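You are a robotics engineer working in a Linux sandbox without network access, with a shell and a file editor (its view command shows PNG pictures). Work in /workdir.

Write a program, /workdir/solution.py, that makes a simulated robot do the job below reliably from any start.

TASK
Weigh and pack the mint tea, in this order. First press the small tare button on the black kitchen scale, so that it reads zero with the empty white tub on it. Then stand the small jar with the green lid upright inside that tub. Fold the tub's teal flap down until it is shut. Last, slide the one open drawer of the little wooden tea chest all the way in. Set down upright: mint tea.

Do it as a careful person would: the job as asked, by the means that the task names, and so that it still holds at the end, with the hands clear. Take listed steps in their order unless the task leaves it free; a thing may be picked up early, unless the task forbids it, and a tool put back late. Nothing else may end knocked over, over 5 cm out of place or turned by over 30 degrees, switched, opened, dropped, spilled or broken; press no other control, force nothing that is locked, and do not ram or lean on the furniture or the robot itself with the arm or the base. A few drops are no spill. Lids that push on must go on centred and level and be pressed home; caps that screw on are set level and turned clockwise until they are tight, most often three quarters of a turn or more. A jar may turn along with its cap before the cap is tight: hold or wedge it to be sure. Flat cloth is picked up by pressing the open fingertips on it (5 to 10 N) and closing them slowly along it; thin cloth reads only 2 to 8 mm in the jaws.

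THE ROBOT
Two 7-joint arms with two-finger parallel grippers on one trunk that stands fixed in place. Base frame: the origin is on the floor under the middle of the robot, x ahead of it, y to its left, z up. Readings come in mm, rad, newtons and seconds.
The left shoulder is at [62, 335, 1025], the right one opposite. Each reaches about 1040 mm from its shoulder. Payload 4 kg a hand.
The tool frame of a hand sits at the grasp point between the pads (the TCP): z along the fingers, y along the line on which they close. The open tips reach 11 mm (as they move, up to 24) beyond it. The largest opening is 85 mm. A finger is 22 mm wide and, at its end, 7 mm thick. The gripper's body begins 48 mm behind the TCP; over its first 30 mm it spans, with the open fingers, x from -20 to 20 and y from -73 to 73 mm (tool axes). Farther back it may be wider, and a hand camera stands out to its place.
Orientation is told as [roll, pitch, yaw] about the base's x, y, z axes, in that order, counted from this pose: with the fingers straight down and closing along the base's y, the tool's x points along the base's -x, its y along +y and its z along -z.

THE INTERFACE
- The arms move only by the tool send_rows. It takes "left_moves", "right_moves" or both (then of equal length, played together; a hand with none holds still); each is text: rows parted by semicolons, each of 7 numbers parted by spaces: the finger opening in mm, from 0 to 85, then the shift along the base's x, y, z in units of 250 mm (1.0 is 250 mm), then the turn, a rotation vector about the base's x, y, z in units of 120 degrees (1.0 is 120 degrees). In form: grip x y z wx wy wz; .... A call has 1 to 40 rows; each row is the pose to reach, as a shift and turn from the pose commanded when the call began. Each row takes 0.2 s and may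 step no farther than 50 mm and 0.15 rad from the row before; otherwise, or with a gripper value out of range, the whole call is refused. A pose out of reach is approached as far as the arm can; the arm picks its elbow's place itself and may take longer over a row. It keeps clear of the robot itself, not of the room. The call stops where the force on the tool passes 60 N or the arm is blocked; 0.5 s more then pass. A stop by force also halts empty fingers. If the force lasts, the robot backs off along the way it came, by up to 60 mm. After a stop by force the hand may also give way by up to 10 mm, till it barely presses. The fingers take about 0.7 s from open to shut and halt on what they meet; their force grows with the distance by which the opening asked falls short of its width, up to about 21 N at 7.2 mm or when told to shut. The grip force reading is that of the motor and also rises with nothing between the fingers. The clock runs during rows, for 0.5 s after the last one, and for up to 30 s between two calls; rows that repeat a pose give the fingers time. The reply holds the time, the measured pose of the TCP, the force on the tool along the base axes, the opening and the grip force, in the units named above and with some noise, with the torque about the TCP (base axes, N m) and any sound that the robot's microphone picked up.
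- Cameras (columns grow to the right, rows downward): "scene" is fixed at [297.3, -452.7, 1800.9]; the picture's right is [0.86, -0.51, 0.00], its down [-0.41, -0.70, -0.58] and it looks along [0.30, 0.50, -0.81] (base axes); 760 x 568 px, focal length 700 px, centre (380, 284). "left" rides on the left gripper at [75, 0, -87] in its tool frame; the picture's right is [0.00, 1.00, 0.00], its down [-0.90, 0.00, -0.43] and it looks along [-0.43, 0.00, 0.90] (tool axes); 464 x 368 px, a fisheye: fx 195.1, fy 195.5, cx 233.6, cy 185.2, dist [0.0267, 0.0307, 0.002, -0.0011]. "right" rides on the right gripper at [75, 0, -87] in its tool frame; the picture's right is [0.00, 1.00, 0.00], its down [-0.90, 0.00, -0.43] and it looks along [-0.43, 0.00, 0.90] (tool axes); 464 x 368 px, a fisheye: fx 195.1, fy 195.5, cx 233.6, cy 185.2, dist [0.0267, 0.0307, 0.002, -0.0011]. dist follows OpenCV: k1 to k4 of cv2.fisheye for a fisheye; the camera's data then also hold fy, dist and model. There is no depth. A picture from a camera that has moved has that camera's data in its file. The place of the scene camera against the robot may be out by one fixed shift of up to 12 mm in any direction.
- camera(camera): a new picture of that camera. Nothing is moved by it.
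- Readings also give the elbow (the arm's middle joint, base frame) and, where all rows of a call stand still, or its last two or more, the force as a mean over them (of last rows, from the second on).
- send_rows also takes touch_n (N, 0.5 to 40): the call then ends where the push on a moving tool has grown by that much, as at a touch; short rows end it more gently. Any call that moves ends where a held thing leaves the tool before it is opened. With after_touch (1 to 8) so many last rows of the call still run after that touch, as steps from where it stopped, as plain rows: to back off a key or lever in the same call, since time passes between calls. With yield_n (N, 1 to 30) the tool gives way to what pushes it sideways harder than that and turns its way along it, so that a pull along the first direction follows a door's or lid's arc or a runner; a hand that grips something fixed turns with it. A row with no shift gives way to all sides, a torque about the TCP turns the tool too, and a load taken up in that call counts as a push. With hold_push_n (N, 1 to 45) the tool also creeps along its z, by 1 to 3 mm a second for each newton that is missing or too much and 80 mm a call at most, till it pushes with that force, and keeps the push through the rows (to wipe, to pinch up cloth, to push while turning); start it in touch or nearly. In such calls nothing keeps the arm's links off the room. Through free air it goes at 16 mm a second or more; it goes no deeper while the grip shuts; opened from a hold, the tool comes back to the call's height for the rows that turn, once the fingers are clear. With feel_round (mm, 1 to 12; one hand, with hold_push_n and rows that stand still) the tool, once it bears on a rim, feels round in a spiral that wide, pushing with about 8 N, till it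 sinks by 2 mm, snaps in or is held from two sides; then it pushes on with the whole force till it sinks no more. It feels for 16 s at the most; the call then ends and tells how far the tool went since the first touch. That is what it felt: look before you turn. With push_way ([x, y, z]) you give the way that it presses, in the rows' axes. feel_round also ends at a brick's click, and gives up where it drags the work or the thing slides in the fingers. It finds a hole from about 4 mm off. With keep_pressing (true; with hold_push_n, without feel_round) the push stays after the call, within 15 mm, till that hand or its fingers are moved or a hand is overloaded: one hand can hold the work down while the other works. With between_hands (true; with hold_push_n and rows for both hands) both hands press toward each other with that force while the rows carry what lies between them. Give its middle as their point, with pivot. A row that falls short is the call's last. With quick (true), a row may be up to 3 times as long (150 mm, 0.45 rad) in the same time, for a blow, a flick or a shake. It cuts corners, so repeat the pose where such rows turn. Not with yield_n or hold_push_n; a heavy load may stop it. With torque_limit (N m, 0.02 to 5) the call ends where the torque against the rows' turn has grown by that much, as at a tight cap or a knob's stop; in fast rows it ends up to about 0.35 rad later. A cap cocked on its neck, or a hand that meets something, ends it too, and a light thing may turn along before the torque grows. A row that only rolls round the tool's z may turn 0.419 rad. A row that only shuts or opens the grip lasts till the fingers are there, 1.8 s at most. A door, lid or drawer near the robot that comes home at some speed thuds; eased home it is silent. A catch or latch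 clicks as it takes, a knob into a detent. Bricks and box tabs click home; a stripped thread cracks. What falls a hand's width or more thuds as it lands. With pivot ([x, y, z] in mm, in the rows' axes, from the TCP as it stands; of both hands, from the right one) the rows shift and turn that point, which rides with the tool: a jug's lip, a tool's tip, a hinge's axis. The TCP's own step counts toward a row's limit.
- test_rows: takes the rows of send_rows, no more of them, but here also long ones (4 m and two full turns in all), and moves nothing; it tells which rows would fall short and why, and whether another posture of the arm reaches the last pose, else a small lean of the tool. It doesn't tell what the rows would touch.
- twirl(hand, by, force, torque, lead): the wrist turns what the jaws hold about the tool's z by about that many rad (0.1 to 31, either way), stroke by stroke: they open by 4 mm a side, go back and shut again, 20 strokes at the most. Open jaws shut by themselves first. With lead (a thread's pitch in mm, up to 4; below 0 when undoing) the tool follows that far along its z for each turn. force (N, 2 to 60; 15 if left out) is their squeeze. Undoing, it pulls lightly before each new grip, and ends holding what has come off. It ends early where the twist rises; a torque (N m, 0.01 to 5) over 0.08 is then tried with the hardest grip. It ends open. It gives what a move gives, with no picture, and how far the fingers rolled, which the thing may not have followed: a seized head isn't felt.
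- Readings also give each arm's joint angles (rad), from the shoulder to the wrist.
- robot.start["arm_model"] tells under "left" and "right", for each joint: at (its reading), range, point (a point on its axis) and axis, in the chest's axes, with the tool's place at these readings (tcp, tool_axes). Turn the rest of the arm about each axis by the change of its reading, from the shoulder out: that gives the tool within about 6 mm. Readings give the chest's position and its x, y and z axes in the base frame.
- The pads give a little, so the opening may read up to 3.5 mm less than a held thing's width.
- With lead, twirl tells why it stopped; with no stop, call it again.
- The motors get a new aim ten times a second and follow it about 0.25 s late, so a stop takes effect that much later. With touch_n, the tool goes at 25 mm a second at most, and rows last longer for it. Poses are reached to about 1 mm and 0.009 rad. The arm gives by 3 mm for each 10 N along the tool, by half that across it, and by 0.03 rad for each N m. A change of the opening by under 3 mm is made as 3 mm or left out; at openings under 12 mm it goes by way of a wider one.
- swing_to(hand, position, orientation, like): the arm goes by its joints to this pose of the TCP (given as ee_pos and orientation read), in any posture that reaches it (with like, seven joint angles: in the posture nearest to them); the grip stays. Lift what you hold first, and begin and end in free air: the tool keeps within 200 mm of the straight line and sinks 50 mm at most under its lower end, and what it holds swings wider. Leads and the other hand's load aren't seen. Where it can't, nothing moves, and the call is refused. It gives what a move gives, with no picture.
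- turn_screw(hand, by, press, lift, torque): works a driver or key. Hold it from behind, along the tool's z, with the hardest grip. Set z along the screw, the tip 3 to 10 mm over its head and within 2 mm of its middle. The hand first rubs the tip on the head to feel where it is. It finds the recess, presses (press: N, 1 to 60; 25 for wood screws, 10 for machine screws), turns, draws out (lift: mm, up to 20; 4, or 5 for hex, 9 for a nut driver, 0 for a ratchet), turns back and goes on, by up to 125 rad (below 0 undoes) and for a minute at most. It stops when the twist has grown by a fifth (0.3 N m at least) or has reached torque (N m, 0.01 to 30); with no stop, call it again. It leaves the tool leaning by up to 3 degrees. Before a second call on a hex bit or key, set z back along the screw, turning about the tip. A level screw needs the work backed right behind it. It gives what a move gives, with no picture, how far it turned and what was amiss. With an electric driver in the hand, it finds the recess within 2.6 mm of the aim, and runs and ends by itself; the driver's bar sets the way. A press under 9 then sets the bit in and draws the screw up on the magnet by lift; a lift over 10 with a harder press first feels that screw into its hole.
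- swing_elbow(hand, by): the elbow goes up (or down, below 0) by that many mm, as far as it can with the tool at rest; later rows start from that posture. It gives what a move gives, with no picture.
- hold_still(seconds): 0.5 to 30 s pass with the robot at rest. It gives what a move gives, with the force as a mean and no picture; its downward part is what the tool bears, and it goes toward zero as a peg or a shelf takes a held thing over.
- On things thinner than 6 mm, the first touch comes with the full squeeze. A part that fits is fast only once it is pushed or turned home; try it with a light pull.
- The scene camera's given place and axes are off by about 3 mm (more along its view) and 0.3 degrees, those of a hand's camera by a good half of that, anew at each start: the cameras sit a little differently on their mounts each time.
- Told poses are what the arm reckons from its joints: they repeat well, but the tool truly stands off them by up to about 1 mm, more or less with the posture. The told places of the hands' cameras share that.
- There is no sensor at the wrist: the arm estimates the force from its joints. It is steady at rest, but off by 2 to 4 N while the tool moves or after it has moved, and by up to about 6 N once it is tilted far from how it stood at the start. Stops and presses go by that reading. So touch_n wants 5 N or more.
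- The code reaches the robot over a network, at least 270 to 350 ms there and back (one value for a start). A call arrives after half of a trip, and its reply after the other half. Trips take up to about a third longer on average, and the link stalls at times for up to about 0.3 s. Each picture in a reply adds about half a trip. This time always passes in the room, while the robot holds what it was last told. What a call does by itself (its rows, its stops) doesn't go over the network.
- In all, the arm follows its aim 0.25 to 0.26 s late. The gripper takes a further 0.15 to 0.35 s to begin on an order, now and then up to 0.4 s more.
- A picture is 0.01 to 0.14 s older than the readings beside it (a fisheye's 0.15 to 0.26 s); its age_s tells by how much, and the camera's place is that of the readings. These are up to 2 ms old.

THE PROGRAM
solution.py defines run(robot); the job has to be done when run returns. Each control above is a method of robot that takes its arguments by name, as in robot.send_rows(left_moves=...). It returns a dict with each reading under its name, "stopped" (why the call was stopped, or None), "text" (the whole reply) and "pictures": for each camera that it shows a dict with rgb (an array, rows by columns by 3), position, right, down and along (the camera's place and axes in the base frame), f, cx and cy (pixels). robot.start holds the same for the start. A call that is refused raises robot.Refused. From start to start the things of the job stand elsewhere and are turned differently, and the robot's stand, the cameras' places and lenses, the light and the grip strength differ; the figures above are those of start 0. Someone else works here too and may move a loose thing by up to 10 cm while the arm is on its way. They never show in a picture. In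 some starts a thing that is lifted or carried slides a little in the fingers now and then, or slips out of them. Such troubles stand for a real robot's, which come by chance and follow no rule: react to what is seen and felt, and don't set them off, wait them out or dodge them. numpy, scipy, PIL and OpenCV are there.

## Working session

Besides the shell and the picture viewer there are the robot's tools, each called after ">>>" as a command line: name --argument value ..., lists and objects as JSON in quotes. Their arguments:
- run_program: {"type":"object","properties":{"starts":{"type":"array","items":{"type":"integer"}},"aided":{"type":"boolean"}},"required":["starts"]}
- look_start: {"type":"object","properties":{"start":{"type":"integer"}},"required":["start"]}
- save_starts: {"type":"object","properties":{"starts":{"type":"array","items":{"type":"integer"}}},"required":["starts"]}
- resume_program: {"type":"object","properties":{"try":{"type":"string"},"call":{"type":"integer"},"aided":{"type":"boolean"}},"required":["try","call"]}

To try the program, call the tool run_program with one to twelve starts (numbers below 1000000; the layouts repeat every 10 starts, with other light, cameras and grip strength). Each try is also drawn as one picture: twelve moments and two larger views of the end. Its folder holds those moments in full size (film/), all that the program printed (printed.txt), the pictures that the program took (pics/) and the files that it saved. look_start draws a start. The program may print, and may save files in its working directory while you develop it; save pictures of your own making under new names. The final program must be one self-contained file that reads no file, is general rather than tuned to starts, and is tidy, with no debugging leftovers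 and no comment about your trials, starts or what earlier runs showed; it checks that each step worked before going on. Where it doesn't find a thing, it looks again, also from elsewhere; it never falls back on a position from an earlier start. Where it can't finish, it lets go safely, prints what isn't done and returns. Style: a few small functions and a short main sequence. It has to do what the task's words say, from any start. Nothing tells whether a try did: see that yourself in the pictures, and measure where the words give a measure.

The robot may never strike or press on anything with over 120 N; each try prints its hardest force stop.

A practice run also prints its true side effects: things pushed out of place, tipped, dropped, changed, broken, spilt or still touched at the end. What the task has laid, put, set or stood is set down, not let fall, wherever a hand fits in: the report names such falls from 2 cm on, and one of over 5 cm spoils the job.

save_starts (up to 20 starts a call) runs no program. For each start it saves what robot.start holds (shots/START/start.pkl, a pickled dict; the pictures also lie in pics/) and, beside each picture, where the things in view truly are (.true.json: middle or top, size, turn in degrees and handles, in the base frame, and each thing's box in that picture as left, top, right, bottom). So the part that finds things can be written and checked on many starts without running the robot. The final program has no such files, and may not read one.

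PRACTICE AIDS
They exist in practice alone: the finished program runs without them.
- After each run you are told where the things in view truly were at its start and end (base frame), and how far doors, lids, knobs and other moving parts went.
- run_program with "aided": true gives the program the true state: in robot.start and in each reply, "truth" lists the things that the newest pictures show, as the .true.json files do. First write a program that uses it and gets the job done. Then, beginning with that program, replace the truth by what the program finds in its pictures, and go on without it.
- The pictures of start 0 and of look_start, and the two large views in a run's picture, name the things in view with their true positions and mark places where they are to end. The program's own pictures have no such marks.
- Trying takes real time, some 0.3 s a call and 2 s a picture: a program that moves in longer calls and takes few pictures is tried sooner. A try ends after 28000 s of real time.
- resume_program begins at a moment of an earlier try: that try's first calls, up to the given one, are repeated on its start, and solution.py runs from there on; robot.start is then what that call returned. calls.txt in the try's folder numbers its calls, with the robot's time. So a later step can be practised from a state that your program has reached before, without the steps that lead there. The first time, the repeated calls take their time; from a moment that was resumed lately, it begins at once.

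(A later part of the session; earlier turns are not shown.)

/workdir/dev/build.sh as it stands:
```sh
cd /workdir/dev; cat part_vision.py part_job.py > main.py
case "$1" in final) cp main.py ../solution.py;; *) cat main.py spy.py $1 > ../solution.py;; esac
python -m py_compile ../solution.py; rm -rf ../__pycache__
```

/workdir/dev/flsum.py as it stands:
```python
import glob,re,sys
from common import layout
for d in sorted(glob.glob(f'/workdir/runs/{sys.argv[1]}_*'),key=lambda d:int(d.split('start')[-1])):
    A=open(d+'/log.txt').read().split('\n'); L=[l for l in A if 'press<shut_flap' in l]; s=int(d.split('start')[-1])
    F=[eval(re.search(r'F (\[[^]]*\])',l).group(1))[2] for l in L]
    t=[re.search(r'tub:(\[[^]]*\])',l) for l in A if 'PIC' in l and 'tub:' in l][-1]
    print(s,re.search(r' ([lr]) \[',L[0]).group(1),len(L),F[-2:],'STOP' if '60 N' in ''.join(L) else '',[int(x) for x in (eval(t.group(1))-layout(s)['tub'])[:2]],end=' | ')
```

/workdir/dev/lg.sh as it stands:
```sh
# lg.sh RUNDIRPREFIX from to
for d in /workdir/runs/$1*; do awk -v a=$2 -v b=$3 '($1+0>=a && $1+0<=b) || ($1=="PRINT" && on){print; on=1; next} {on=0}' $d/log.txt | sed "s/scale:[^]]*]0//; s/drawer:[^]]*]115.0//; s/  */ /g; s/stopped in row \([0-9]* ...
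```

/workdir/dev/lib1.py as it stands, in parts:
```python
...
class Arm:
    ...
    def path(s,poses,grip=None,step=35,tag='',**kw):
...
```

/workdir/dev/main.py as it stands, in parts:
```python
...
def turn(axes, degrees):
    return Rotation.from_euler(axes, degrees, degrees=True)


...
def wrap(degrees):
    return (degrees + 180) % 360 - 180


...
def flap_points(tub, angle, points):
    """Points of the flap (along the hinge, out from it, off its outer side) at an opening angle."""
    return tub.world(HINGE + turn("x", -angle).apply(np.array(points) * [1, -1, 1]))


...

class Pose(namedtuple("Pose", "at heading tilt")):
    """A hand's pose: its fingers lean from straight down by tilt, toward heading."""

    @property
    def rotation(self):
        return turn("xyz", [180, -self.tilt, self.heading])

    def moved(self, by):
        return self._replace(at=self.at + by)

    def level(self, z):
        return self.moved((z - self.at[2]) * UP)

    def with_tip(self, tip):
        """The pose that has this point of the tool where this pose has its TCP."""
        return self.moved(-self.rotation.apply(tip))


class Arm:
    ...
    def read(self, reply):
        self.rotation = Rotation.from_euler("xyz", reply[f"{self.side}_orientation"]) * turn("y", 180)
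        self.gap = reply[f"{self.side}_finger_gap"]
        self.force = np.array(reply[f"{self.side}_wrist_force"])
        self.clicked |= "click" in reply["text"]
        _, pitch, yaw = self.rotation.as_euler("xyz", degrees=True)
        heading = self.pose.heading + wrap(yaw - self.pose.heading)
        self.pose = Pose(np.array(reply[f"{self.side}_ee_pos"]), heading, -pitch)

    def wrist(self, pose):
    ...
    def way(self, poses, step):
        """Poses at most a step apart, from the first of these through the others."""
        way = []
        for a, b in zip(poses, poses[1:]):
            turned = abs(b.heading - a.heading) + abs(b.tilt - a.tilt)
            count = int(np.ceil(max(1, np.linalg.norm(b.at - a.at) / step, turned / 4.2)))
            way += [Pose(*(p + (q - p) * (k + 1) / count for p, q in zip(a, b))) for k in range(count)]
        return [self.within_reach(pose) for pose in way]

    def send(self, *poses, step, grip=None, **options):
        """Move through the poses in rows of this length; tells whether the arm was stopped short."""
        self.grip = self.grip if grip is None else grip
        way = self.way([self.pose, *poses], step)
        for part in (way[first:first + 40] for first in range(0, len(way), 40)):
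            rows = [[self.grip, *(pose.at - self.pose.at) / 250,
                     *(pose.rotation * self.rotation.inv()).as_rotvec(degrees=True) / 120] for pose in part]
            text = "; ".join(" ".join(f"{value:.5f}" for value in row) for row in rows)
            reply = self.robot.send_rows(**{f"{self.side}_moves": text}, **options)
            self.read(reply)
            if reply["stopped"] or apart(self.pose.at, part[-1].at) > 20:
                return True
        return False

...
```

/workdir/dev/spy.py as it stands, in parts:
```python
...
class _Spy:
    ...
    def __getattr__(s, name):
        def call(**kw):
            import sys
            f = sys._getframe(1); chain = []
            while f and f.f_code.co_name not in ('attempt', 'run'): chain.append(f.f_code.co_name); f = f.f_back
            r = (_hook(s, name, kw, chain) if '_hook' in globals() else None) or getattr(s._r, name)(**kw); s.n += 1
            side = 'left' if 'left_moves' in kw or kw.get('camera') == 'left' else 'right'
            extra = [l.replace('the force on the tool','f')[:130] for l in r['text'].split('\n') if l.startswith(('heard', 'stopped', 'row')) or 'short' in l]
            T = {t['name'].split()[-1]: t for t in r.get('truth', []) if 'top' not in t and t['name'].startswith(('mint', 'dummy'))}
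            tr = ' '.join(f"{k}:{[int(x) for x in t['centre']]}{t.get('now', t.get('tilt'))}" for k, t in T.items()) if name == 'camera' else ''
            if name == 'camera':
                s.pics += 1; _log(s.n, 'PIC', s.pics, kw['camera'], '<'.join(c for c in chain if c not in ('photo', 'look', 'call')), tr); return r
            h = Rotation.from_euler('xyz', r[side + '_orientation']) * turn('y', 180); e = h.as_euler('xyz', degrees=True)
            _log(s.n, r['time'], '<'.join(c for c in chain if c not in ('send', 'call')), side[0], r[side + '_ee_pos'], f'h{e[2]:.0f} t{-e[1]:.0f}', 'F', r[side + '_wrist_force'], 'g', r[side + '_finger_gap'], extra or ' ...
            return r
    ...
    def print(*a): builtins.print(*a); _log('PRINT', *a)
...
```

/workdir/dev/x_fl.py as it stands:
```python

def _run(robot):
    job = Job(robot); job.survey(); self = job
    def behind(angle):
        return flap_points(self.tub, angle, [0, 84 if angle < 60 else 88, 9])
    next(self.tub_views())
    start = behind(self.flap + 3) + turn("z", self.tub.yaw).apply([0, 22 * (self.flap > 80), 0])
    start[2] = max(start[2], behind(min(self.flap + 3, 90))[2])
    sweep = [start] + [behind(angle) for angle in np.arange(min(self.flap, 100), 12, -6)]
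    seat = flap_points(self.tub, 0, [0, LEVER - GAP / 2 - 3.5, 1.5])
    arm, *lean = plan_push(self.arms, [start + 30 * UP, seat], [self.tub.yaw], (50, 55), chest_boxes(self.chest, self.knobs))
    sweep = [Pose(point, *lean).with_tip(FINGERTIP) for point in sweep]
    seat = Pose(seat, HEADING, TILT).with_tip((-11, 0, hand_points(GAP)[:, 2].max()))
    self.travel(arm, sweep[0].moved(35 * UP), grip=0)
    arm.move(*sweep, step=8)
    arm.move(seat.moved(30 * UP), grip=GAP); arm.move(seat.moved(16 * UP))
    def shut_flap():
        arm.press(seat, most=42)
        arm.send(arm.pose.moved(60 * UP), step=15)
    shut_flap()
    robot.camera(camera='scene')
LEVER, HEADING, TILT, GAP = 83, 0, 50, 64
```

>>> run_program --starts '[21,29,34,102,13]' --aided true

```text
start 21: the program ran to its end; ended at 75 s after 31 calls; force stops 0; side effects: none; picture: runs/026_start21/film.png
truly, at the start (base frame, mm): kitchen scale tare button middle [594.0, -127.0, 959.0], slid to -0.0 (shut 0.0, open 2.0); mint tea jar middle [766.0, 144.0, 966.0], turned 147.0 degrees; dummy keeper tub top [698.0, -72.0, 961.0], turned 0.0 degrees; dummy keeper lid middle [698.0, -14.0, 1071.0], turned to 105.0 degrees (shut 0.0, open 105.0); mint tea drawer middle [846.0, 50.0, 972.0], slid to 115.0 (shut 0.0, open 115.0)
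truly, at the end (base frame, mm): kitchen scale tare button middle [594.0, -127.0, 959.0], slid to -0.0 (shut 0.0, open 2.0); mint tea jar middle [766.0, 144.0, 966.0], turned 147.0 degrees; dummy keeper tub top [699.0, -68.0, 961.0], turned 0.0 degrees; dummy keeper lid middle [699.0, -74.0, 1021.0], turned to -0.0 degrees (shut 0.0, open 105.0); mint tea drawer middle [846.0, 50.0, 972.0], slid to 115.0 (shut 0.0, open 115.0); dummy keeper tub middle [699.0, -68.0, 988.0], turned 0.0 degrees; kitchen scale middle [680.0, -72.0, 949.0], turned -90.0 degrees; berry tea jar middle [950.0, -52.0, 1062.0], turned -85.0 degrees; used tea mug middle [900.0, -209.0, 986.0], turned -90.0 degrees; berry tea drawer middle [961.0, -52.0, 1055.0], slid to 0.0 (shut 0.0, open 115.0); camomile tea jar middle [950.0, -52.0, 979.0], turned -88.0 degrees; fennel tea jar middle [950.0, 50.0, 1062.0], turned -105.0 degrees; camomile tea drawer middle [961.0, -52.0, 972.0], slid to 0.0 (shut 0.0, open 115.0); fennel tea drawer middle [961.0, 50.0, 1055.0], slid to 0.0 (shut 0.0, open 115.0); pine tea chest middle [990.0, 50.0, 1027.0], turned -90.0 degrees; rooibos tea jar middle [950.0, 152.0, 1062.0], turned -98.0 degrees
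truly, parts that move: kitchen scale tare button slides from 0 (shut) to 2 (open) mm: -0 at the start, -0 to -0 on the way, -0 at the end; dummy keeper lid turns from 0 (shut) to 105 (open) degrees: 105 at the start, -0 to 105 on the way, -0 at the end; mint tea drawer slides from 0 (shut) to 115 (open) mm: 115 at the start, 115 to 115 on the way, 115 at the end; baby jar carousel turns from 0 (shut) to 360 (open) degrees: -0 at the start, -0 to -0 on the way, -0 at the end; berry tea drawer slides from 0 (shut) to 115 (open) mm: 0 at the start, 0 to 0 on the way, 0 at the end; fennel tea drawer slides from 0 (shut) to 115 (open) mm: 0 at the start, 0 to 0 on the way, 0 at the end; camomile tea drawer slides from 0 (shut) to 115 (open) mm: 0 at the start, 0 to 0 on the way, 0 at the end; alarm battery flap turns from 0 (shut) to 150 (open) degrees: 0 at the start, 0 to 0 on the way, 0 at the end

start 29: the program ran to its end; ended at 65 s after 29 calls; force stops 0; side effects: none; picture: runs/026_start29/film.png
truly, at the start (base frame, mm): kitchen scale tare button middle [644.0, -162.0, 959.0], slid to -0.0 (shut 0.0, open 2.0); mint tea jar middle [561.0, 119.0, 966.0], turned 89.0 degrees; dummy keeper tub top [748.0, -107.0, 961.0], turned 0.0 degrees; dummy keeper lid middle [748.0, -49.0, 1071.0], turned to 105.0 degrees (shut 0.0, open 105.0); mint tea drawer middle [896.0, 50.0, 972.0], slid to 115.0 (shut 0.0, open 115.0)
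truly, at the end (base frame, mm): kitchen scale tare button middle [644.0, -162.0, 959.0], slid to -0.0 (shut 0.0, open 2.0); mint tea jar middle [561.0, 119.0, 966.0], turned 89.0 degrees; dummy keeper tub top [747.0, -104.0, 961.0], turned 0.0 degrees; dummy keeper lid middle [747.0, -110.0, 1021.0], turned to -0.0 degrees (shut 0.0, open 105.0); mint tea drawer middle [896.0, 50.0, 972.0], slid to 115.0 (shut 0.0, open 115.0); dummy keeper tub middle [747.0, -104.0, 988.0], turned 0.0 degrees; kitchen scale middle [730.0, -107.0, 949.0], turned -90.0 degrees; used tea mug middle [950.0, -244.0, 986.0], turned -90.0 degrees; berry tea jar middle [1000.0, -52.0, 1062.0], turned -85.0 degrees; berry tea drawer middle [1011.0, -52.0, 1055.0], slid to 0.0 (shut 0.0, open 115.0); camomile tea jar middle [1000.0, -52.0, 979.0], turned -88.0 degrees; camomile tea drawer middle [1011.0, -52.0, 972.0], slid to 0.0 (shut 0.0, open 115.0); fennel tea jar middle [1000.0, 50.0, 1062.0], turned -105.0 degrees; fennel tea drawer middle [1011.0, 50.0, 1055.0], slid to 0.0 (shut 0.0, open 115.0); berry tea jar middle [1062.0, -52.0, 1062.0], turned -99.0 degrees; pine tea chest middle [1040.0, 50.0, 1027.0], turned -90.0 degrees
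truly, parts that move: kitchen scale tare button slides from 0 (shut) to 2 (open) mm: -0 at the start, -0 to -0 on the way, -0 at the end; dummy keeper lid turns from 0 (shut) to 105 (open) degrees: 105 at the start, -0 to 105 on the way, -0 at the end; mint tea drawer slides from 0 (shut) to 115 (open) mm: 115 at the start, 115 to 115 on the way, 115 at the end; baby jar carousel turns from 0 (shut) to 360 (open) degrees: -0 at the start, -0 to -0 on the way, -0 at the end; berry tea drawer slides from 0 (shut) to 115 (open) mm: 0 at the start, 0 to 0 on the way, 0 at the end; fennel tea drawer slides from 0 (shut) to 115 (open) mm: 0 at the start, 0 to 0 on the way, 0 at the end; camomile tea drawer slides from 0 (shut) to 115 (open) mm: 0 at the start, 0 to 0 on the way, 0 at the end; alarm battery flap turns from 0 (shut) to 150 (open) degrees: 0 at the start, 0 to 0 on the way, 0 at the end

start 34: the program ran to its end; ended at 66 s after 28 calls; force stops 0; side effects: none; picture: runs/026_start34/film.png
truly, at the start (base frame, mm): kitchen scale tare button middle [594.0, -225.0, 959.0], slid to -0.0 (shut 0.0, open 2.0); mint tea jar middle [767.0, 48.0, 966.0], turned 138.0 degrees; dummy keeper tub top [698.0, -170.0, 961.0], turned 0.0 degrees; dummy keeper lid middle [698.0, -112.0, 1071.0], turned to 105.0 degrees (shut 0.0, open 105.0); mint tea drawer middle [846.0, 100.0, 972.0], slid to 115.0 (shut 0.0, open 115.0)
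truly, at the end (base frame, mm): kitchen scale tare button middle [594.0, -225.0, 959.0], slid to -0.0 (shut 0.0, open 2.0); mint tea jar middle [767.0, 48.0, 966.0], turned 138.0 degrees; dummy keeper tub top [698.0, -169.0, 961.0], turned -2.0 degrees; dummy keeper lid middle [698.0, -175.0, 1021.0], turned to -0.0 degrees (shut 0.0, open 105.0); mint tea drawer middle [846.0, 100.0, 972.0], slid to 115.0 (shut 0.0, open 115.0); dummy keeper tub middle [698.0, -169.0, 988.0], turned -2.0 degrees; kitchen scale middle [680.0, -170.0, 949.0], turned -90.0 degrees; used tea mug middle [900.0, -307.0, 986.0], turned -90.0 degrees; berry tea jar middle [950.0, -2.0, 1062.0], turned -85.0 degrees; berry tea drawer middle [961.0, -2.0, 1055.0], slid to 0.0 (shut 0.0, open 115.0); camomile tea jar middle [950.0, -2.0, 979.0], turned -88.0 degrees; camomile tea drawer middle [961.0, -2.0, 972.0], slid to 0.0 (shut 0.0, open 115.0); used beaker middle [900.0, -440.0, 985.0], turned -90.0 degrees; berry tea jar middle [1012.0, -2.0, 1062.0], turned -99.0 degrees; alarm battery flap middle [1044.0, -160.0, 1220.0], turned to 0.0 degrees (shut 0.0, open 150.0); fennel tea jar middle [950.0, 100.0, 1062.0], turned -105.0 degrees
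truly, parts that move: kitchen scale tare button slides from 0 (shut) to 2 (open) mm: -0 at the start, -0 to -0 on the way, -0 at the end; dummy keeper lid turns from 0 (shut) to 105 (open) degrees: 105 at the start, -0 to 105 on the way, -0 at the end; mint tea drawer slides from 0 (shut) to 115 (open) mm: 115 at the start, 115 to 115 on the way, 115 at the end; baby jar carousel turns from 0 (shut) to 360 (open) degrees: -0 at the start, -0 to -0 on the way, -0 at the end; alarm battery flap turns from 0 (shut) to 150 (open) degrees: 0 at the start, 0 to 0 on the way, 0 at the end; berry tea drawer slides from 0 (shut) to 115 (open) mm: 0 at the start, 0 to 0 on the way, 0 at the end; fennel tea drawer slides from 0 (shut) to 115 (open) mm: 0 at the start, 0 to 0 on the way, 0 at the end; camomile tea drawer slides from 0 (shut) to 115 (open) mm: 0 at the start, 0 to 0 on the way, 0 at the end

start 102: the program ran to its end; ended at 75 s after 32 calls; force stops 0; side effects: none; picture: runs/026_start102/film.png
truly, at the start (base frame, mm): kitchen scale tare button middle [644.0, -9.0, 959.0], slid to -0.0 (shut 0.0, open 2.0); mint tea jar middle [571.0, 374.0, 966.0], turned 58.0 degrees; dummy keeper lid middle [748.0, 104.0, 1071.0], turned to 105.0 degrees (shut 0.0, open 105.0); mint tea drawer middle [896.0, 150.0, 972.0], slid to 115.0 (shut 0.0, open 115.0)
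truly, at the end (base frame, mm): kitchen scale tare button middle [644.0, -9.0, 959.0], slid to -0.0 (shut 0.0, open 2.0); mint tea jar middle [571.0, 374.0, 966.0], turned 58.0 degrees; dummy keeper tub top [760.0, 75.0, 961.0], turned -2.0 degrees; dummy keeper lid middle [760.0, 69.0, 1021.0], turned to -0.0 degrees (shut 0.0, open 105.0); mint tea drawer middle [896.0, 150.0, 972.0], slid to 115.0 (shut 0.0, open 115.0); dummy keeper tub middle [760.0, 75.0, 988.0], turned -2.0 degrees; kitchen scale middle [730.0, 46.0, 949.0], turned -90.0 degrees; berry tea jar middle [1000.0, 48.0, 1062.0], turned -85.0 degrees; used tea mug middle [950.0, -91.0, 986.0], turned -90.0 degrees; berry tea drawer middle [1011.0, 48.0, 1055.0], slid to 0.0 (shut 0.0, open 115.0); camomile tea jar middle [1000.0, 48.0, 979.0], turned -88.0 degrees; fennel tea jar middle [1000.0, 150.0, 1062.0], turned -105.0 degrees; fennel tea drawer middle [1011.0, 150.0, 1055.0], slid to 0.0 (shut 0.0, open 115.0); camomile tea drawer middle [1011.0, 48.0, 972.0], slid to 0.0 (shut 0.0, open 115.0); pine tea chest middle [1040.0, 150.0, 1027.0], turned -90.0 degrees; rooibos tea jar middle [1000.0, 252.0, 1062.0], turned -98.0 degrees
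truly, parts that move: kitchen scale tare button slides from 0 (shut) to 2 (open) mm: -0 at the start, -0 to -0 on the way, -0 at the end; dummy keeper lid turns from 0 (shut) to 105 (open) degrees: 105 at the start, -0 to 105 on the way, -0 at the end; mint tea drawer slides from 0 (shut) to 115 (open) mm: 115 at the start, 115 to 115 on the way, 115 at the end; baby jar carousel turns from 0 (shut) to 360 (open) degrees: -0 at the start, -0 to -0 on the way, -0 at the end; berry tea drawer slides from 0 (shut) to 115 (open) mm: 0 at the start, 0 to 0 on the way, 0 at the end; fennel tea drawer slides from 0 (shut) to 115 (open) mm: 0 at the start, 0 to 0 on the way, 0 at the end; camomile tea drawer slides from 0 (shut) to 115 (open) mm: 0 at the start, 0 to 0 on the way, 0 at the end; rooibos tea drawer slides from 0 (shut) to 115 (open) mm: 0 at the start, 0 to 0 on the way, 0 at the end

start 13: the program ran to its end; ended at 65 s after 27 calls; force stops 0; side effects: cotton tub lid is still touched; picture: runs/026_start13/film.png
truly, at the start (base frame, mm): kitchen scale tare button middle [538.0, -185.0, 959.0], slid to -0.0 (shut 0.0, open 2.0); mint tea jar middle [767.0, 3.0, 966.0], turned 67.0 degrees; dummy keeper tub top [642.0, -130.0, 961.0], turned 0.0 degrees; dummy keeper lid middle [642.0, -72.0, 1071.0], turned to 105.0 degrees (shut 0.0, open 105.0); mint tea drawer middle [846.0, 100.0, 972.0], slid to 115.0 (shut 0.0, open 115.0); dummy keeper tub middle [642.0, -130.0, 988.0], turned 0.0 degrees; kitchen scale middle [624.0, -130.0, 949.0], turned -90.0 degrees
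truly, at the end (base frame, mm): kitchen scale tare button middle [538.0, -185.0, 959.0], slid to -0.0 (shut 0.0, open 2.0); mint tea jar middle [767.0, 3.0, 966.0], turned 67.0 degrees; dummy keeper tub top [643.0, -129.0, 961.0], turned -1.0 degrees; dummy keeper lid middle [643.0, -135.0, 1021.0], turned to -0.0 degrees (shut 0.0, open 105.0); mint tea drawer middle [846.0, 100.0, 972.0], slid to 115.0 (shut 0.0, open 115.0); dummy keeper tub middle [643.0, -129.0, 988.0], turned -1.0 degrees; kitchen scale middle [624.0, -130.0, 949.0], turned -90.0 degrees; used tea mug middle [844.0, -267.0, 986.0], turned -90.0 degrees; berry tea jar middle [950.0, -2.0, 1062.0], turned -85.0 degrees; used beaker middle [844.0, -400.0, 985.0], turned -90.0 degrees; camomile tea jar middle [950.0, -2.0, 979.0], turned -88.0 degrees; berry tea drawer middle [961.0, -2.0, 1055.0], slid to 0.0 (shut 0.0, open 115.0); camomile tea drawer middle [961.0, -2.0, 972.0], slid to 0.0 (shut 0.0, open 115.0); fennel tea jar middle [950.0, 100.0, 1062.0], turned -105.0 degrees; berry tea jar middle [1012.0, -2.0, 1062.0], turned -99.0 degrees; fennel tea drawer middle [961.0, 100.0, 1055.0], slid to 0.0 (shut 0.0, open 115.0)
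truly, parts that move: kitchen scale tare button slides from 0 (shut) to 2 (open) mm: -0 at the start, -0 to -0 on the way, -0 at the end; dummy keeper lid turns from 0 (shut) to 105 (open) degrees: 105 at the start, -0 to 105 on the way, -0 at the end; mint tea drawer slides from 0 (shut) to 115 (open) mm: 115 at the start, 115 to 115 on the way, 115 at the end; baby jar carousel turns from 0 (shut) to 360 (open) degrees: -0 at the start, -0 to -0 on the way, -0 at the end; berry tea drawer slides from 0 (shut) to 115 (open) mm: 0 at the start, 0 to 0 on the way, 0 at the end; fennel tea drawer slides from 0 (shut) to 115 (open) mm: 0 at the start, 0 to 0 on the way, 0 at the end; camomile tea drawer slides from 0 (shut) to 115 (open) mm: 0 at the start, 0 to 0 on the way, 0 at the end
```

```bash
cd /workdir/dev; python flsum.py 026; echo; bash lg.sh 026_start29 15 40 120
```

```text
13 r 9 [18.0, 14.3]  [1, 1] | 21 l 12 [18.7, 20.0]  [1, 4] | 29 r 11 [16.1, 17.2]  [-1, 3] | 34 r 10 [17.4, 17.5]  [0, 1] | 102 l 13 [20.0, 20.9]  [12, 29] | 
15 46.1 move<_run r [741.2,-108.8,1070.7] h-1 t50 F [0.6,-1.3,-0.9] g 64.0 q [0.7,0.5,0.3,1.5,0.5,0.4,-0.8]
16 47.1 move<_run r [741.3,-109.6,1057.0] h0 t50 F [-1.5,-1.3,-0.9] g 64.0 q [0.7,0.5,0.3,1.5,0.5,0.4,-0.8]
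17 49.7 feel<press<shut_flap<_run r [741.6,-108.9,1047.0] h1 t50 F [-0.1,0.1,1.5] g 64.0 ["touch9] q [0.7,0.5,0.4,1.5,0.
18 50.9 press<shut_flap<_run r [741.6,-109.0,1047.1] h0 t50 F [-0.3,-0.7,2.9] g 64.0 q [0.7,0.5,0.4,1.5,0.5,0.3,-0.8]
19 52.1 press<shut_flap<_run r [741.6,-108.9,1046.7] h0 t50 F [-0.6,-0.7,4.7] g 64.4 q [0.7,0.5,0.4,1.5,0.5,0.3,-0.8]
20 53.3 press<shut_flap<_run r [741.5,-108.9,1046.5] h0 t50 F [-0.8,-0.7,6.7] g 64.4 q [0.7,0.5,0.4,1.5,0.5,0.3,-0.9]
21 54.5 press<shut_flap<_run r [741.7,-109.0,1046.0] h0 t50 F [-1.3,-1.1,8.1] g 64.8 q [0.7,0.6,0.4,1.5,0.5,0.3,-0.9]
22 55.7 press<shut_flap<_run r [741.7,-109.0,1045.5] h0 t51 F [-1.6,-1.3,9.3] g 64.8 q [0.7,0.6,0.4,1.5,0.5,0.3,-0.9]
23 56.9 press<shut_flap<_run r [742.1,-110.5,1045.4] h0 t51 F [-1.0,-0.8,10.4] g 65.2 q [0.7,0.5,0.4,1.5,0.5,0.3,-0.9]
24 58.1 press<shut_flap<_run r [742.2,-110.9,1045.0] h0 t51 F [-0.3,-1.7,13.0] g 65.5 q [0.7,0.5,0.4,1.5,0.5,0.3,-0.9]
25 59.3 press<shut_flap<_run r [742.2,-110.6,1044.8] h0 t51 F [-0.9,-1.4,14.0] g 65.5 q [0.7,0.6,0.4,1.5,0.5,0.3,-0.9]
26 60.5 press<shut_flap<_run r [742.4,-111.0,1044.4] h0 t51 F [-1.5,-1.8,16.1] g 65.9 q [0.7,0.6,0.4,1.5,0.5,0.3,-0.9]
27 62.6 press<shut_flap<_run r [742.1,-109.1,1043.0] h-0 t51 F [-2.5,-1.1,17.2] g 65.9 ['heard: click'] q [0.7,0.6,0.4,1
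28 64.0 shut_flap<_run r [741.0,-108.6,1072.2] h0 t50 F [-0.2,0.7,-2.0] g 64.8 ['stopped in row 4 (right hand): the held
29 PIC 6 scene _run jar:[561,119,966]0 lid:[747,-110,1021]-0.0 tub:[747,-104,988]0
```

```bash
cd /workdir/dev; python - <<'E'
s=open('part_job.py').read()
s=s.replace('''class Pose(namedtuple("Pose", "at heading tilt")):
    """A hand's pose: its fingers lean from straight down by tilt, toward heading."""

    @property
    def rotation(self):
        return turn("xyz", [180, -self.tilt, self.heading])
''','''class Pose(namedtuple("Pose", "at heading tilt roll", defaults=[0])):
    """A hand's pose: its fingers lean from straight down by tilt, toward heading; roll lifts the left one."""

    @property
    def rotation(self):
        return turn("ZXY", [self.heading, self.roll, -self.tilt]) * turn("x", 180)
''')
s=s.replace('''        self.rotation = Rotation.from_euler("xyz", reply[f"{self.side}_orientation"]) * turn("y", 180)
''','')
s=s.replace('''        _, pitch, yaw = self.rotation.as_euler("xyz", degrees=True)
        heading = self.pose.heading + wrap(yaw - self.pose.heading)
        self.pose = Pose(np.array(reply[f"{self.side}_ee_pos"]), heading, -pitch)
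''','''        rotation = Rotation.from_euler("xyz", reply[f"{self.side}_orientation"]) * turn("z", 180)
        yaw, roll, pitch = rotation.as_euler("ZXY", degrees=True)
        heading = self.pose.heading + wrap(yaw - self.pose.heading)
        self.pose = Pose(np.array(reply[f"{self.side}_ee_pos"]), heading, -pitch, roll)
''')
s=s.replace("(pose.rotation * self.rotation.inv())","(pose.rotation * self.pose.rotation.inv())")
s=s.replace("turned = abs(b.heading - a.heading) + abs(b.tilt - a.tilt)","turned = np.abs(np.subtract(b[1:], a[1:])).sum()")
open('part_job.py','w').write(s)
s=open('x_fl.py').read()
s=s.replace("seat = flap_points(self.tub, 0, [0, LEVER - GAP / 2 - 3.5, 1.5])","seat = flap_points(self.tub, 0, [0, LEVER - GAP / 2 - 3.5, 1.5])").replace("Pose(seat, HEADING, TILT)","Pose(seat, HEADING, TILT, -ROLL)").replace("LEVER, HEADING, TILT, GAP = 83, 0, 50, 64","LEVER, HEADING, TILT, GAP, ROLL = 81, 0, 50, 64, 1.5")
open('x_fl.py','w').write(s)
s=open('spy.py').read()
s=s.replace("'g', r[side + '_finger_gap']","'M', r[side + '_torque'][0], 'g', r[side + '_finger_gap']")
open('spy.py','w').write(s)
E
bash build.sh x_fl.py; python - <<'E'
import sys; sys.path.insert(0,'/workdir/dev')
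from main import *
rng=np.random.default_rng(0)
for _ in range(3):
    p=Pose(np.zeros(3),*rng.uniform(-60,60,3))
    o=(p.rotation*turn('y',180)).as_euler('xyz')
    r=Rotation.from_euler('xyz',o)*turn('z',180); print(p[1:],r.as_euler('ZXY',degrees=True))
print((Pose(0,30,40).rotation*turn("xyz",[180,-40,30]).inv()).magnitude())
E
```

```text
(np.float64(16.435402478574517), np.float64(-27.62559434833556), np.float64(-55.08317712765664)) [ 16.43540248 -55.08317713  27.62559435]
(np.float64(-58.01668373657651), np.float64(37.592428704032685), np.float64(49.53066927332661)) [-58.01668374  49.53066927 -37.5924287 ]
(np.float64(12.796293092061589), np.float64(27.53958731807981), np.float64(5.234998975850743)) [ 12.79629309   5.23499898 -27.53958732]
0.0
```

>>> run_program --starts '[21,29,102]' --aided true

```text
start 21: the program ran to its end; ended at 94 s after 45 calls; force stops 0; side effects: none; picture: runs/027_start21/film.png
truly, at the start (base frame, mm): kitchen scale tare button middle [594.0, -127.0, 959.0], slid to -0.0 (shut 0.0, open 2.0); mint tea jar middle [766.0, 144.0, 966.0], turned 147.0 degrees; dummy keeper tub top [698.0, -72.0, 961.0], turned 0.0 degrees; dummy keeper lid middle [698.0, -14.0, 1071.0], turned to 105.0 degrees (shut 0.0, open 105.0); mint tea drawer middle [846.0, 50.0, 972.0], slid to 115.0 (shut 0.0, open 115.0)
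truly, at the end (base frame, mm): kitchen scale tare button middle [594.0, -127.0, 959.0], slid to -0.0 (shut 0.0, open 2.0); mint tea jar middle [766.0, 144.0, 966.0], turned 147.0 degrees; dummy keeper tub top [701.0, -72.0, 961.0], turned 0.0 degrees; dummy keeper lid middle [701.0, -78.0, 1024.0], turned to 2.7 degrees (shut 0.0, open 105.0); mint tea drawer middle [846.0, 50.0, 972.0], slid to 115.0 (shut 0.0, open 115.0); dummy keeper tub middle [701.0, -72.0, 988.0], turned 0.0 degrees; kitchen scale middle [680.0, -72.0, 949.0], turned -90.0 degrees; berry tea jar middle [950.0, -52.0, 1062.0], turned -85.0 degrees; used tea mug middle [900.0, -209.0, 986.0], turned -90.0 degrees; berry tea drawer middle [961.0, -52.0, 1055.0], slid to 0.0 (shut 0.0, open 115.0); camomile tea jar middle [950.0, -52.0, 979.0], turned -88.0 degrees; fennel tea jar middle [950.0, 50.0, 1062.0], turned -105.0 degrees; camomile tea drawer middle [961.0, -52.0, 972.0], slid to 0.0 (shut 0.0, open 115.0); fennel tea drawer middle [961.0, 50.0, 1055.0], slid to 0.0 (shut 0.0, open 115.0); pine tea chest middle [990.0, 50.0, 1027.0], turned -90.0 degrees; rooibos tea jar middle [950.0, 152.0, 1062.0], turned -98.0 degrees
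truly, parts that move: kitchen scale tare button slides from 0 (shut) to 2 (open) mm: -0 at the start, -0 to -0 on the way, -0 at the end; dummy keeper lid turns from 0 (shut) to 105 (open) degrees: 105 at the start, 1.8 to 105 on the way, 2.7 at the end; mint tea drawer slides from 0 (shut) to 115 (open) mm: 115 at the start, 115 to 115 on the way, 115 at the end; baby jar carousel turns from 0 (shut) to 360 (open) degrees: -0 at the start, -0 to -0 on the way, -0 at the end; berry tea drawer slides from 0 (shut) to 115 (open) mm: 0 at the start, 0 to 0 on the way, 0 at the end; fennel tea drawer slides from 0 (shut) to 115 (open) mm: 0 at the start, 0 to 0 on the way, 0 at the end; camomile tea drawer slides from 0 (shut) to 115 (open) mm: 0 at the start, 0 to 0 on the way, 0 at the end; alarm battery flap turns from 0 (shut) to 150 (open) degrees: 0 at the start, 0 to 0 on the way, 0 at the end

start 29: the program ran to its end; ended at 72 s after 33 calls; force stops 0; side effects: none; picture: runs/027_start29/film.png
truly, at the start (base frame, mm): kitchen scale tare button middle [644.0, -162.0, 959.0], slid to -0.0 (shut 0.0, open 2.0); mint tea jar middle [561.0, 119.0, 966.0], turned 89.0 degrees; dummy keeper tub top [748.0, -107.0, 961.0], turned 0.0 degrees; dummy keeper lid middle [748.0, -49.0, 1071.0], turned to 105.0 degrees (shut 0.0, open 105.0); mint tea drawer middle [896.0, 50.0, 972.0], slid to 115.0 (shut 0.0, open 115.0)
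truly, at the end (base frame, mm): kitchen scale tare button middle [644.0, -162.0, 959.0], slid to -0.0 (shut 0.0, open 2.0); mint tea jar middle [561.0, 119.0, 966.0], turned 89.0 degrees; dummy keeper tub top [751.0, -106.0, 961.0], turned 1.0 degrees; dummy keeper lid middle [751.0, -112.0, 1021.0], turned to -0.0 degrees (shut 0.0, open 105.0); mint tea drawer middle [896.0, 50.0, 972.0], slid to 115.0 (shut 0.0, open 115.0); dummy keeper tub middle [751.0, -106.0, 988.0], turned 1.0 degrees; kitchen scale middle [730.0, -107.0, 949.0], turned -90.0 degrees; berry tea jar middle [1000.0, -52.0, 1062.0], turned -85.0 degrees; used tea mug middle [950.0, -244.0, 986.0], turned -90.0 degrees; berry tea drawer middle [1011.0, -52.0, 1055.0], slid to 0.0 (shut 0.0, open 115.0); camomile tea jar middle [1000.0, -52.0, 979.0], turned -88.0 degrees; fennel tea jar middle [1000.0, 50.0, 1062.0], turned -105.0 degrees; camomile tea drawer middle [1011.0, -52.0, 972.0], slid to 0.0 (shut 0.0, open 115.0); fennel tea drawer middle [1011.0, 50.0, 1055.0], slid to 0.0 (shut 0.0, open 115.0); pine tea chest middle [1040.0, 50.0, 1027.0], turned -90.0 degrees; fennel tea jar middle [1062.0, 50.0, 1062.0], turned -78.0 degrees
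truly, parts that move: kitchen scale tare button slides from 0 (shut) to 2 (open) mm: -0 at the start, -0 to -0 on the way, -0 at the end; dummy keeper lid turns from 0 (shut) to 105 (open) degrees: 105 at the start, -0 to 105 on the way, -0 at the end; mint tea drawer slides from 0 (shut) to 115 (open) mm: 115 at the start, 115 to 115 on the way, 115 at the end; baby jar carousel turns from 0 (shut) to 360 (open) degrees: -0 at the start, -0 to -0 on the way, -0 at the end; berry tea drawer slides from 0 (shut) to 115 (open) mm: 0 at the start, 0 to 0 on the way, 0 at the end; fennel tea drawer slides from 0 (shut) to 115 (open) mm: 0 at the start, 0 to 0 on the way, 0 at the end; camomile tea drawer slides from 0 (shut) to 115 (open) mm: 0 at the start, 0 to 0 on the way, 0 at the end; alarm battery flap turns from 0 (shut) to 150 (open) degrees: 0 at the start, 0 to 0 on the way, 0 at the end

start 102: the program ran to its end; ended at 92 s after 45 calls; force stops 0; side effects: none; picture: runs/027_start102/film.png
truly, at the start (base frame, mm): kitchen scale tare button middle [644.0, -9.0, 959.0], slid to -0.0 (shut 0.0, open 2.0); mint tea jar middle [571.0, 374.0, 966.0], turned 58.0 degrees; dummy keeper lid middle [748.0, 104.0, 1071.0], turned to 105.0 degrees (shut 0.0, open 105.0); mint tea drawer middle [896.0, 150.0, 972.0], slid to 115.0 (shut 0.0, open 115.0)
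truly, at the end (base frame, mm): kitchen scale tare button middle [644.0, -9.0, 959.0], slid to -0.0 (shut 0.0, open 2.0); mint tea jar middle [571.0, 374.0, 966.0], turned 58.0 degrees; dummy keeper tub top [752.0, 44.0, 961.0], turned 0.0 degrees; dummy keeper lid middle [752.0, 38.0, 1024.0], turned to 2.7 degrees (shut 0.0, open 105.0); mint tea drawer middle [896.0, 150.0, 972.0], slid to 115.0 (shut 0.0, open 115.0); dummy keeper tub middle [752.0, 44.0, 988.0], turned 0.0 degrees; kitchen scale middle [730.0, 46.0, 949.0], turned -90.0 degrees; berry tea jar middle [1000.0, 48.0, 1062.0], turned -85.0 degrees; used tea mug middle [950.0, -91.0, 986.0], turned -90.0 degrees; berry tea drawer middle [1011.0, 48.0, 1055.0], slid to 0.0 (shut 0.0, open 115.0); fennel tea jar middle [1000.0, 150.0, 1062.0], turned -105.0 degrees; camomile tea jar middle [1000.0, 48.0, 979.0], turned -88.0 degrees; fennel tea drawer middle [1011.0, 150.0, 1055.0], slid to 0.0 (shut 0.0, open 115.0); camomile tea drawer middle [1011.0, 48.0, 972.0], slid to 0.0 (shut 0.0, open 115.0); pine tea chest middle [1040.0, 150.0, 1027.0], turned -90.0 degrees; rooibos tea jar middle [1000.0, 252.0, 1062.0], turned -98.0 degrees
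truly, parts that move: kitchen scale tare button slides from 0 (shut) to 2 (open) mm: -0 at the start, -0 to -0 on the way, -0 at the end; dummy keeper lid turns from 0 (shut) to 105 (open) degrees: 105 at the start, 1.8 to 105 on the way, 2.7 at the end; mint tea drawer slides from 0 (shut) to 115 (open) mm: 115 at the start, 115 to 115 on the way, 115 at the end; baby jar carousel turns from 0 (shut) to 360 (open) degrees: -0 at the start, -0 to -0 on the way, -0 at the end; berry tea drawer slides from 0 (shut) to 115 (open) mm: 0 at the start, 0 to 0 on the way, 0 at the end; fennel tea drawer slides from 0 (shut) to 115 (open) mm: 0 at the start, 0 to 0 on the way, 0 at the end; camomile tea drawer slides from 0 (shut) to 115 (open) mm: 0 at the start, 0 to 0 on the way, 0 at the end; rooibos tea drawer slides from 0 (shut) to 115 (open) mm: 0 at the start, 0 to 0 on the way, 0 at the end
```

```bash
cd /workdir/dev; python flsum.py 027; echo; bash lg.sh 027_start102 18 50 120 | cut -d' ' -f1,5-
```

```text
21 l 26 [13.1, 15.0]  [3, 0] | 29 r 15 [25.0, 2.7]  [3, 1] | 102 l 26 [9.5, 11.5]  [4, -2] | 
18 [740.4,46.8,1046.0] h2 t50 F [-1.8,0.2,4.3] M -0.14 g 64.3 ["touch10] q [0.7,0.6,0.3
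19 [740.4,46.8,1045.6] h2 t50 F [-1.5,0.2,5.6] M -0.15 g 64.3 q [0.7,0.6,0.3,1.4,0.6,0.4,-1.
20 [740.3,46.9,1045.3] h2 t50 F [-2.0,0.3,7.4] M -0.21 g 64.3 q [0.7,0.6,0.3,1.4,0.6,0.4,-1.
21 [740.3,46.9,1045.1] h2 t50 F [-2.6,0.5,9.2] M -0.18 g 64.3 q [0.7,0.6,0.3,1.4,0.6,0.4,-1.
22 [740.3,46.8,1045.0] h3 t51 F [-2.9,0.7,11.2] M -0.16 g 64.6 q [0.7,0.6,0.3,1.4,0.6,0.4,-1
23 [740.5,46.7,1044.9] h3 t51 F [-3.3,1.0,13.0] M -0.14 g 64.6 q [0.7,0.6,0.3,1.4,0.6,0.4,-1
24 [740.5,46.7,1044.8] h3 t51 F [-3.7,0.4,14.9] M -0.08 g 64.6 q [0.7,0.6,0.3,1.4,0.6,0.4,-1
25 [740.7,46.5,1044.8] h3 t51 F [-3.7,0.7,15.9] M -0.07 g 65.3 q [0.7,0.6,0.3,1.4,0.6,0.4,-1
26 [740.8,46.4,1044.7] h3 t51 F [-4.2,1.0,18.0] M -0.03 g 65.3 q [0.7,0.6,0.3,1.4,0.6,0.4,-1
27 [740.8,46.4,1044.6] h3 t51 F [-2.9,0.6,19.8] M -0.01 g 65.3 q [0.7,0.6,0.3,1.4,0.6,0.4,-1
28 [740.6,46.5,1044.9] h3 t51 F [-3.6,1.6,21.2] M 0.01 g 62.7 q [0.7,0.6,0.3,1.4,0.6,0.4,-1.
29 [741.1,46.3,1044.8] h3 t51 F [-4.3,2.3,23.2] M 0.0 g 62.7 q [0.7,0.6,0.3,1.4,0.6,0.4,-1.1
30 [741.2,46.2,1044.7] h3 t51 F [-4.4,2.1,25.1] M -0.01 g 62.7 q [0.7,0.6,0.3,1.4,0.6,0.4,-1
31 [741.0,46.5,1044.6] h3 t52 F [-4.7,1.9,26.8] M 0.05 g 62.7 q [0.7,0.6,0.3,1.4,0.7,0.4,-1.
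32 [741.2,46.4,1044.6] h3 t52 F [-5.3,2.3,29.0] M 0.1 g 62.7 q [0.8,0.6,0.3,1.4,0.7,0.4,-1.1
33 [741.4,46.3,1044.5] h3 t52 F [-5.7,2.9,30.9] M 0.14 g 62.7 q [0.8,0.6,0.3,1.4,0.7,0.4,-1.
34 [741.5,46.2,1044.4] h3 t52 F [-4.4,2.9,32.6] M 0.2 g 63.4 q [0.8,0.6,0.3,1.4,0.7,0.4,-1.1
35 [741.9,46.1,1044.4] h3 t52 F [-4.9,3.0,34.4] M 0.25 g 63.4 q [0.8,0.6,0.3,1.4,0.7,0.4,-1.
36 [742.1,46.0,1044.3] h2 t52 F [-5.3,3.1,36.3] M 0.27 g 63.4 q [0.8,0.6,0.3,1.4,0.7,0.4,-1.
37 [742.4,46.0,1044.2] h2 t53 F [-6.0,3.4,38.2] M 0.3 g 63.7 q [0.8,0.6,0.3,1.4,0.7,0.4,-1.1
38 [743.4,45.2,1045.7] h3 t53 F [-2.3,-0.6,5.1] M -0.18 g 61.4 ['stopped in row 2 (left hand
39 [743.8,46.2,1045.4] h3 t53 F [-1.2,-0.8,3.9] M -0.03 g 64.3 ['stopped in row 2 (left hand
40 [743.7,46.2,1045.3] h3 t53 F [-1.4,-0.7,5.4] M -0.02 g 64.3 q [0.8,0.6,0.4,1.5,0.7,0.3,-1
41 [743.7,46.2,1045.2] h3 t53 F [-1.5,-0.8,7.4] M 0.01 g 64.3 q [0.8,0.6,0.4,1.5,0.7,0.3,-1.
42 [743.7,46.2,1045.1] h3 t54 F [-2.0,-0.4,9.5] M 0.05 g 64.3 q [0.8,0.6,0.4,1.5,0.7,0.3,-1.
43 [743.7,46.2,1044.9] h3 t54 F [-2.3,0.0,11.5] M 0.07 g 64.6 q [0.8,0.6,0.4,1.5,0.7,0.3,-1.
44 [743.8,46.4,1097.2] h3 t53 F [-1.3,0.8,1.3] M -0.01 g 64.3 q [0.7,0.5,0.3,1.4,0.6,0.5,-1.0]
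45 _run jar:[571,374,966]0 lid:[752,38,1024]2.7 tub:[752,44,988]0
```

```bash
cd /workdir/dev; for d in 018_start102 019_start102; do echo $d; cat ../runs/$d/log.txt | cut -c1-200; head -3 ../runs/$d/calls.txt; tail -3 ../runs/$d/calls.txt; done; cat x_peek.py; sed -n '54,62p' ../runs/017_start102/calls.txt
```

```text
018_start102
1 PIC 1 scene _run jar:[748,51,988]0 lid:[748,39,1023]1.6 drawer:[896,150,972]115.0 tub:[748,45,988]0
PRINT [('kitchen scale tare button',[644.0,-9.0,959.0],-0.0,None),('mint tea jar',[748.0,51.0,988.0],None,0),('dummy keeper lid',[748.0,39.0,1023.0],1.6,None),('dummy keeper tub',[748.0,45.0,988.0],No
1 8.7 s send_rows
2 11.5 s send_rows
3 20.3 s send_rows
54 126.8 s send_rows
55 128.0 s send_rows
56 128.3 s camera
019_start102
1 PIC 1 scene _run lid:[774,49,1023]-0.0 drawer:[896,150,972]115.0 tub:[774,57,990]4
PRINT [('kitchen scale tare button',[644.0,-9.0,959.0],-0.0,None),('dummy keeper lid',[774.0,49.0,1023.0],-0.0,None),('dummy keeper tub',[774.0,57.0,990.0],None,4),('kitchen scale',[730.0,46.0,949.0],
1 8.7 s send_rows
2 11.5 s send_rows
3 20.3 s send_rows
55 128.0 s send_rows
56 129.2 s send_rows
57 129.5 s camera

def _run(robot):
    r = robot.camera(camera='scene')
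    print([(t['name'], t['centre'], t.get('now'), t.get('tilt')) for t in r['truth'] if t['name'].startswith(('dummy', 'mint tea jar', 'kitchen scale')) and 'top' not in t])
54 126.8 s send_rows
55 128.0 s send_rows
56 129.2 s send_rows
57 130.8 s send_rows
58 136.8 s send_rows
59 141.4 s send_rows
60 141.7 s camera
61 146.3 s send_rows
62 151.7 s send_rows
```

```bash
cd /workdir/dev; sed -i 's/^LEVER, HEADING.*/LEVER, HEADING, TILT, GAP, ROLL = 79.5, 0, 50, 0, 0/; s/arm.send(arm.pose.moved(60 \* UP), step=15)/arm.send(arm.pose.moved(60 * UP), step=5)/' x_fl.py; bash build.sh x_fl.py
```

```text
(no output)
```

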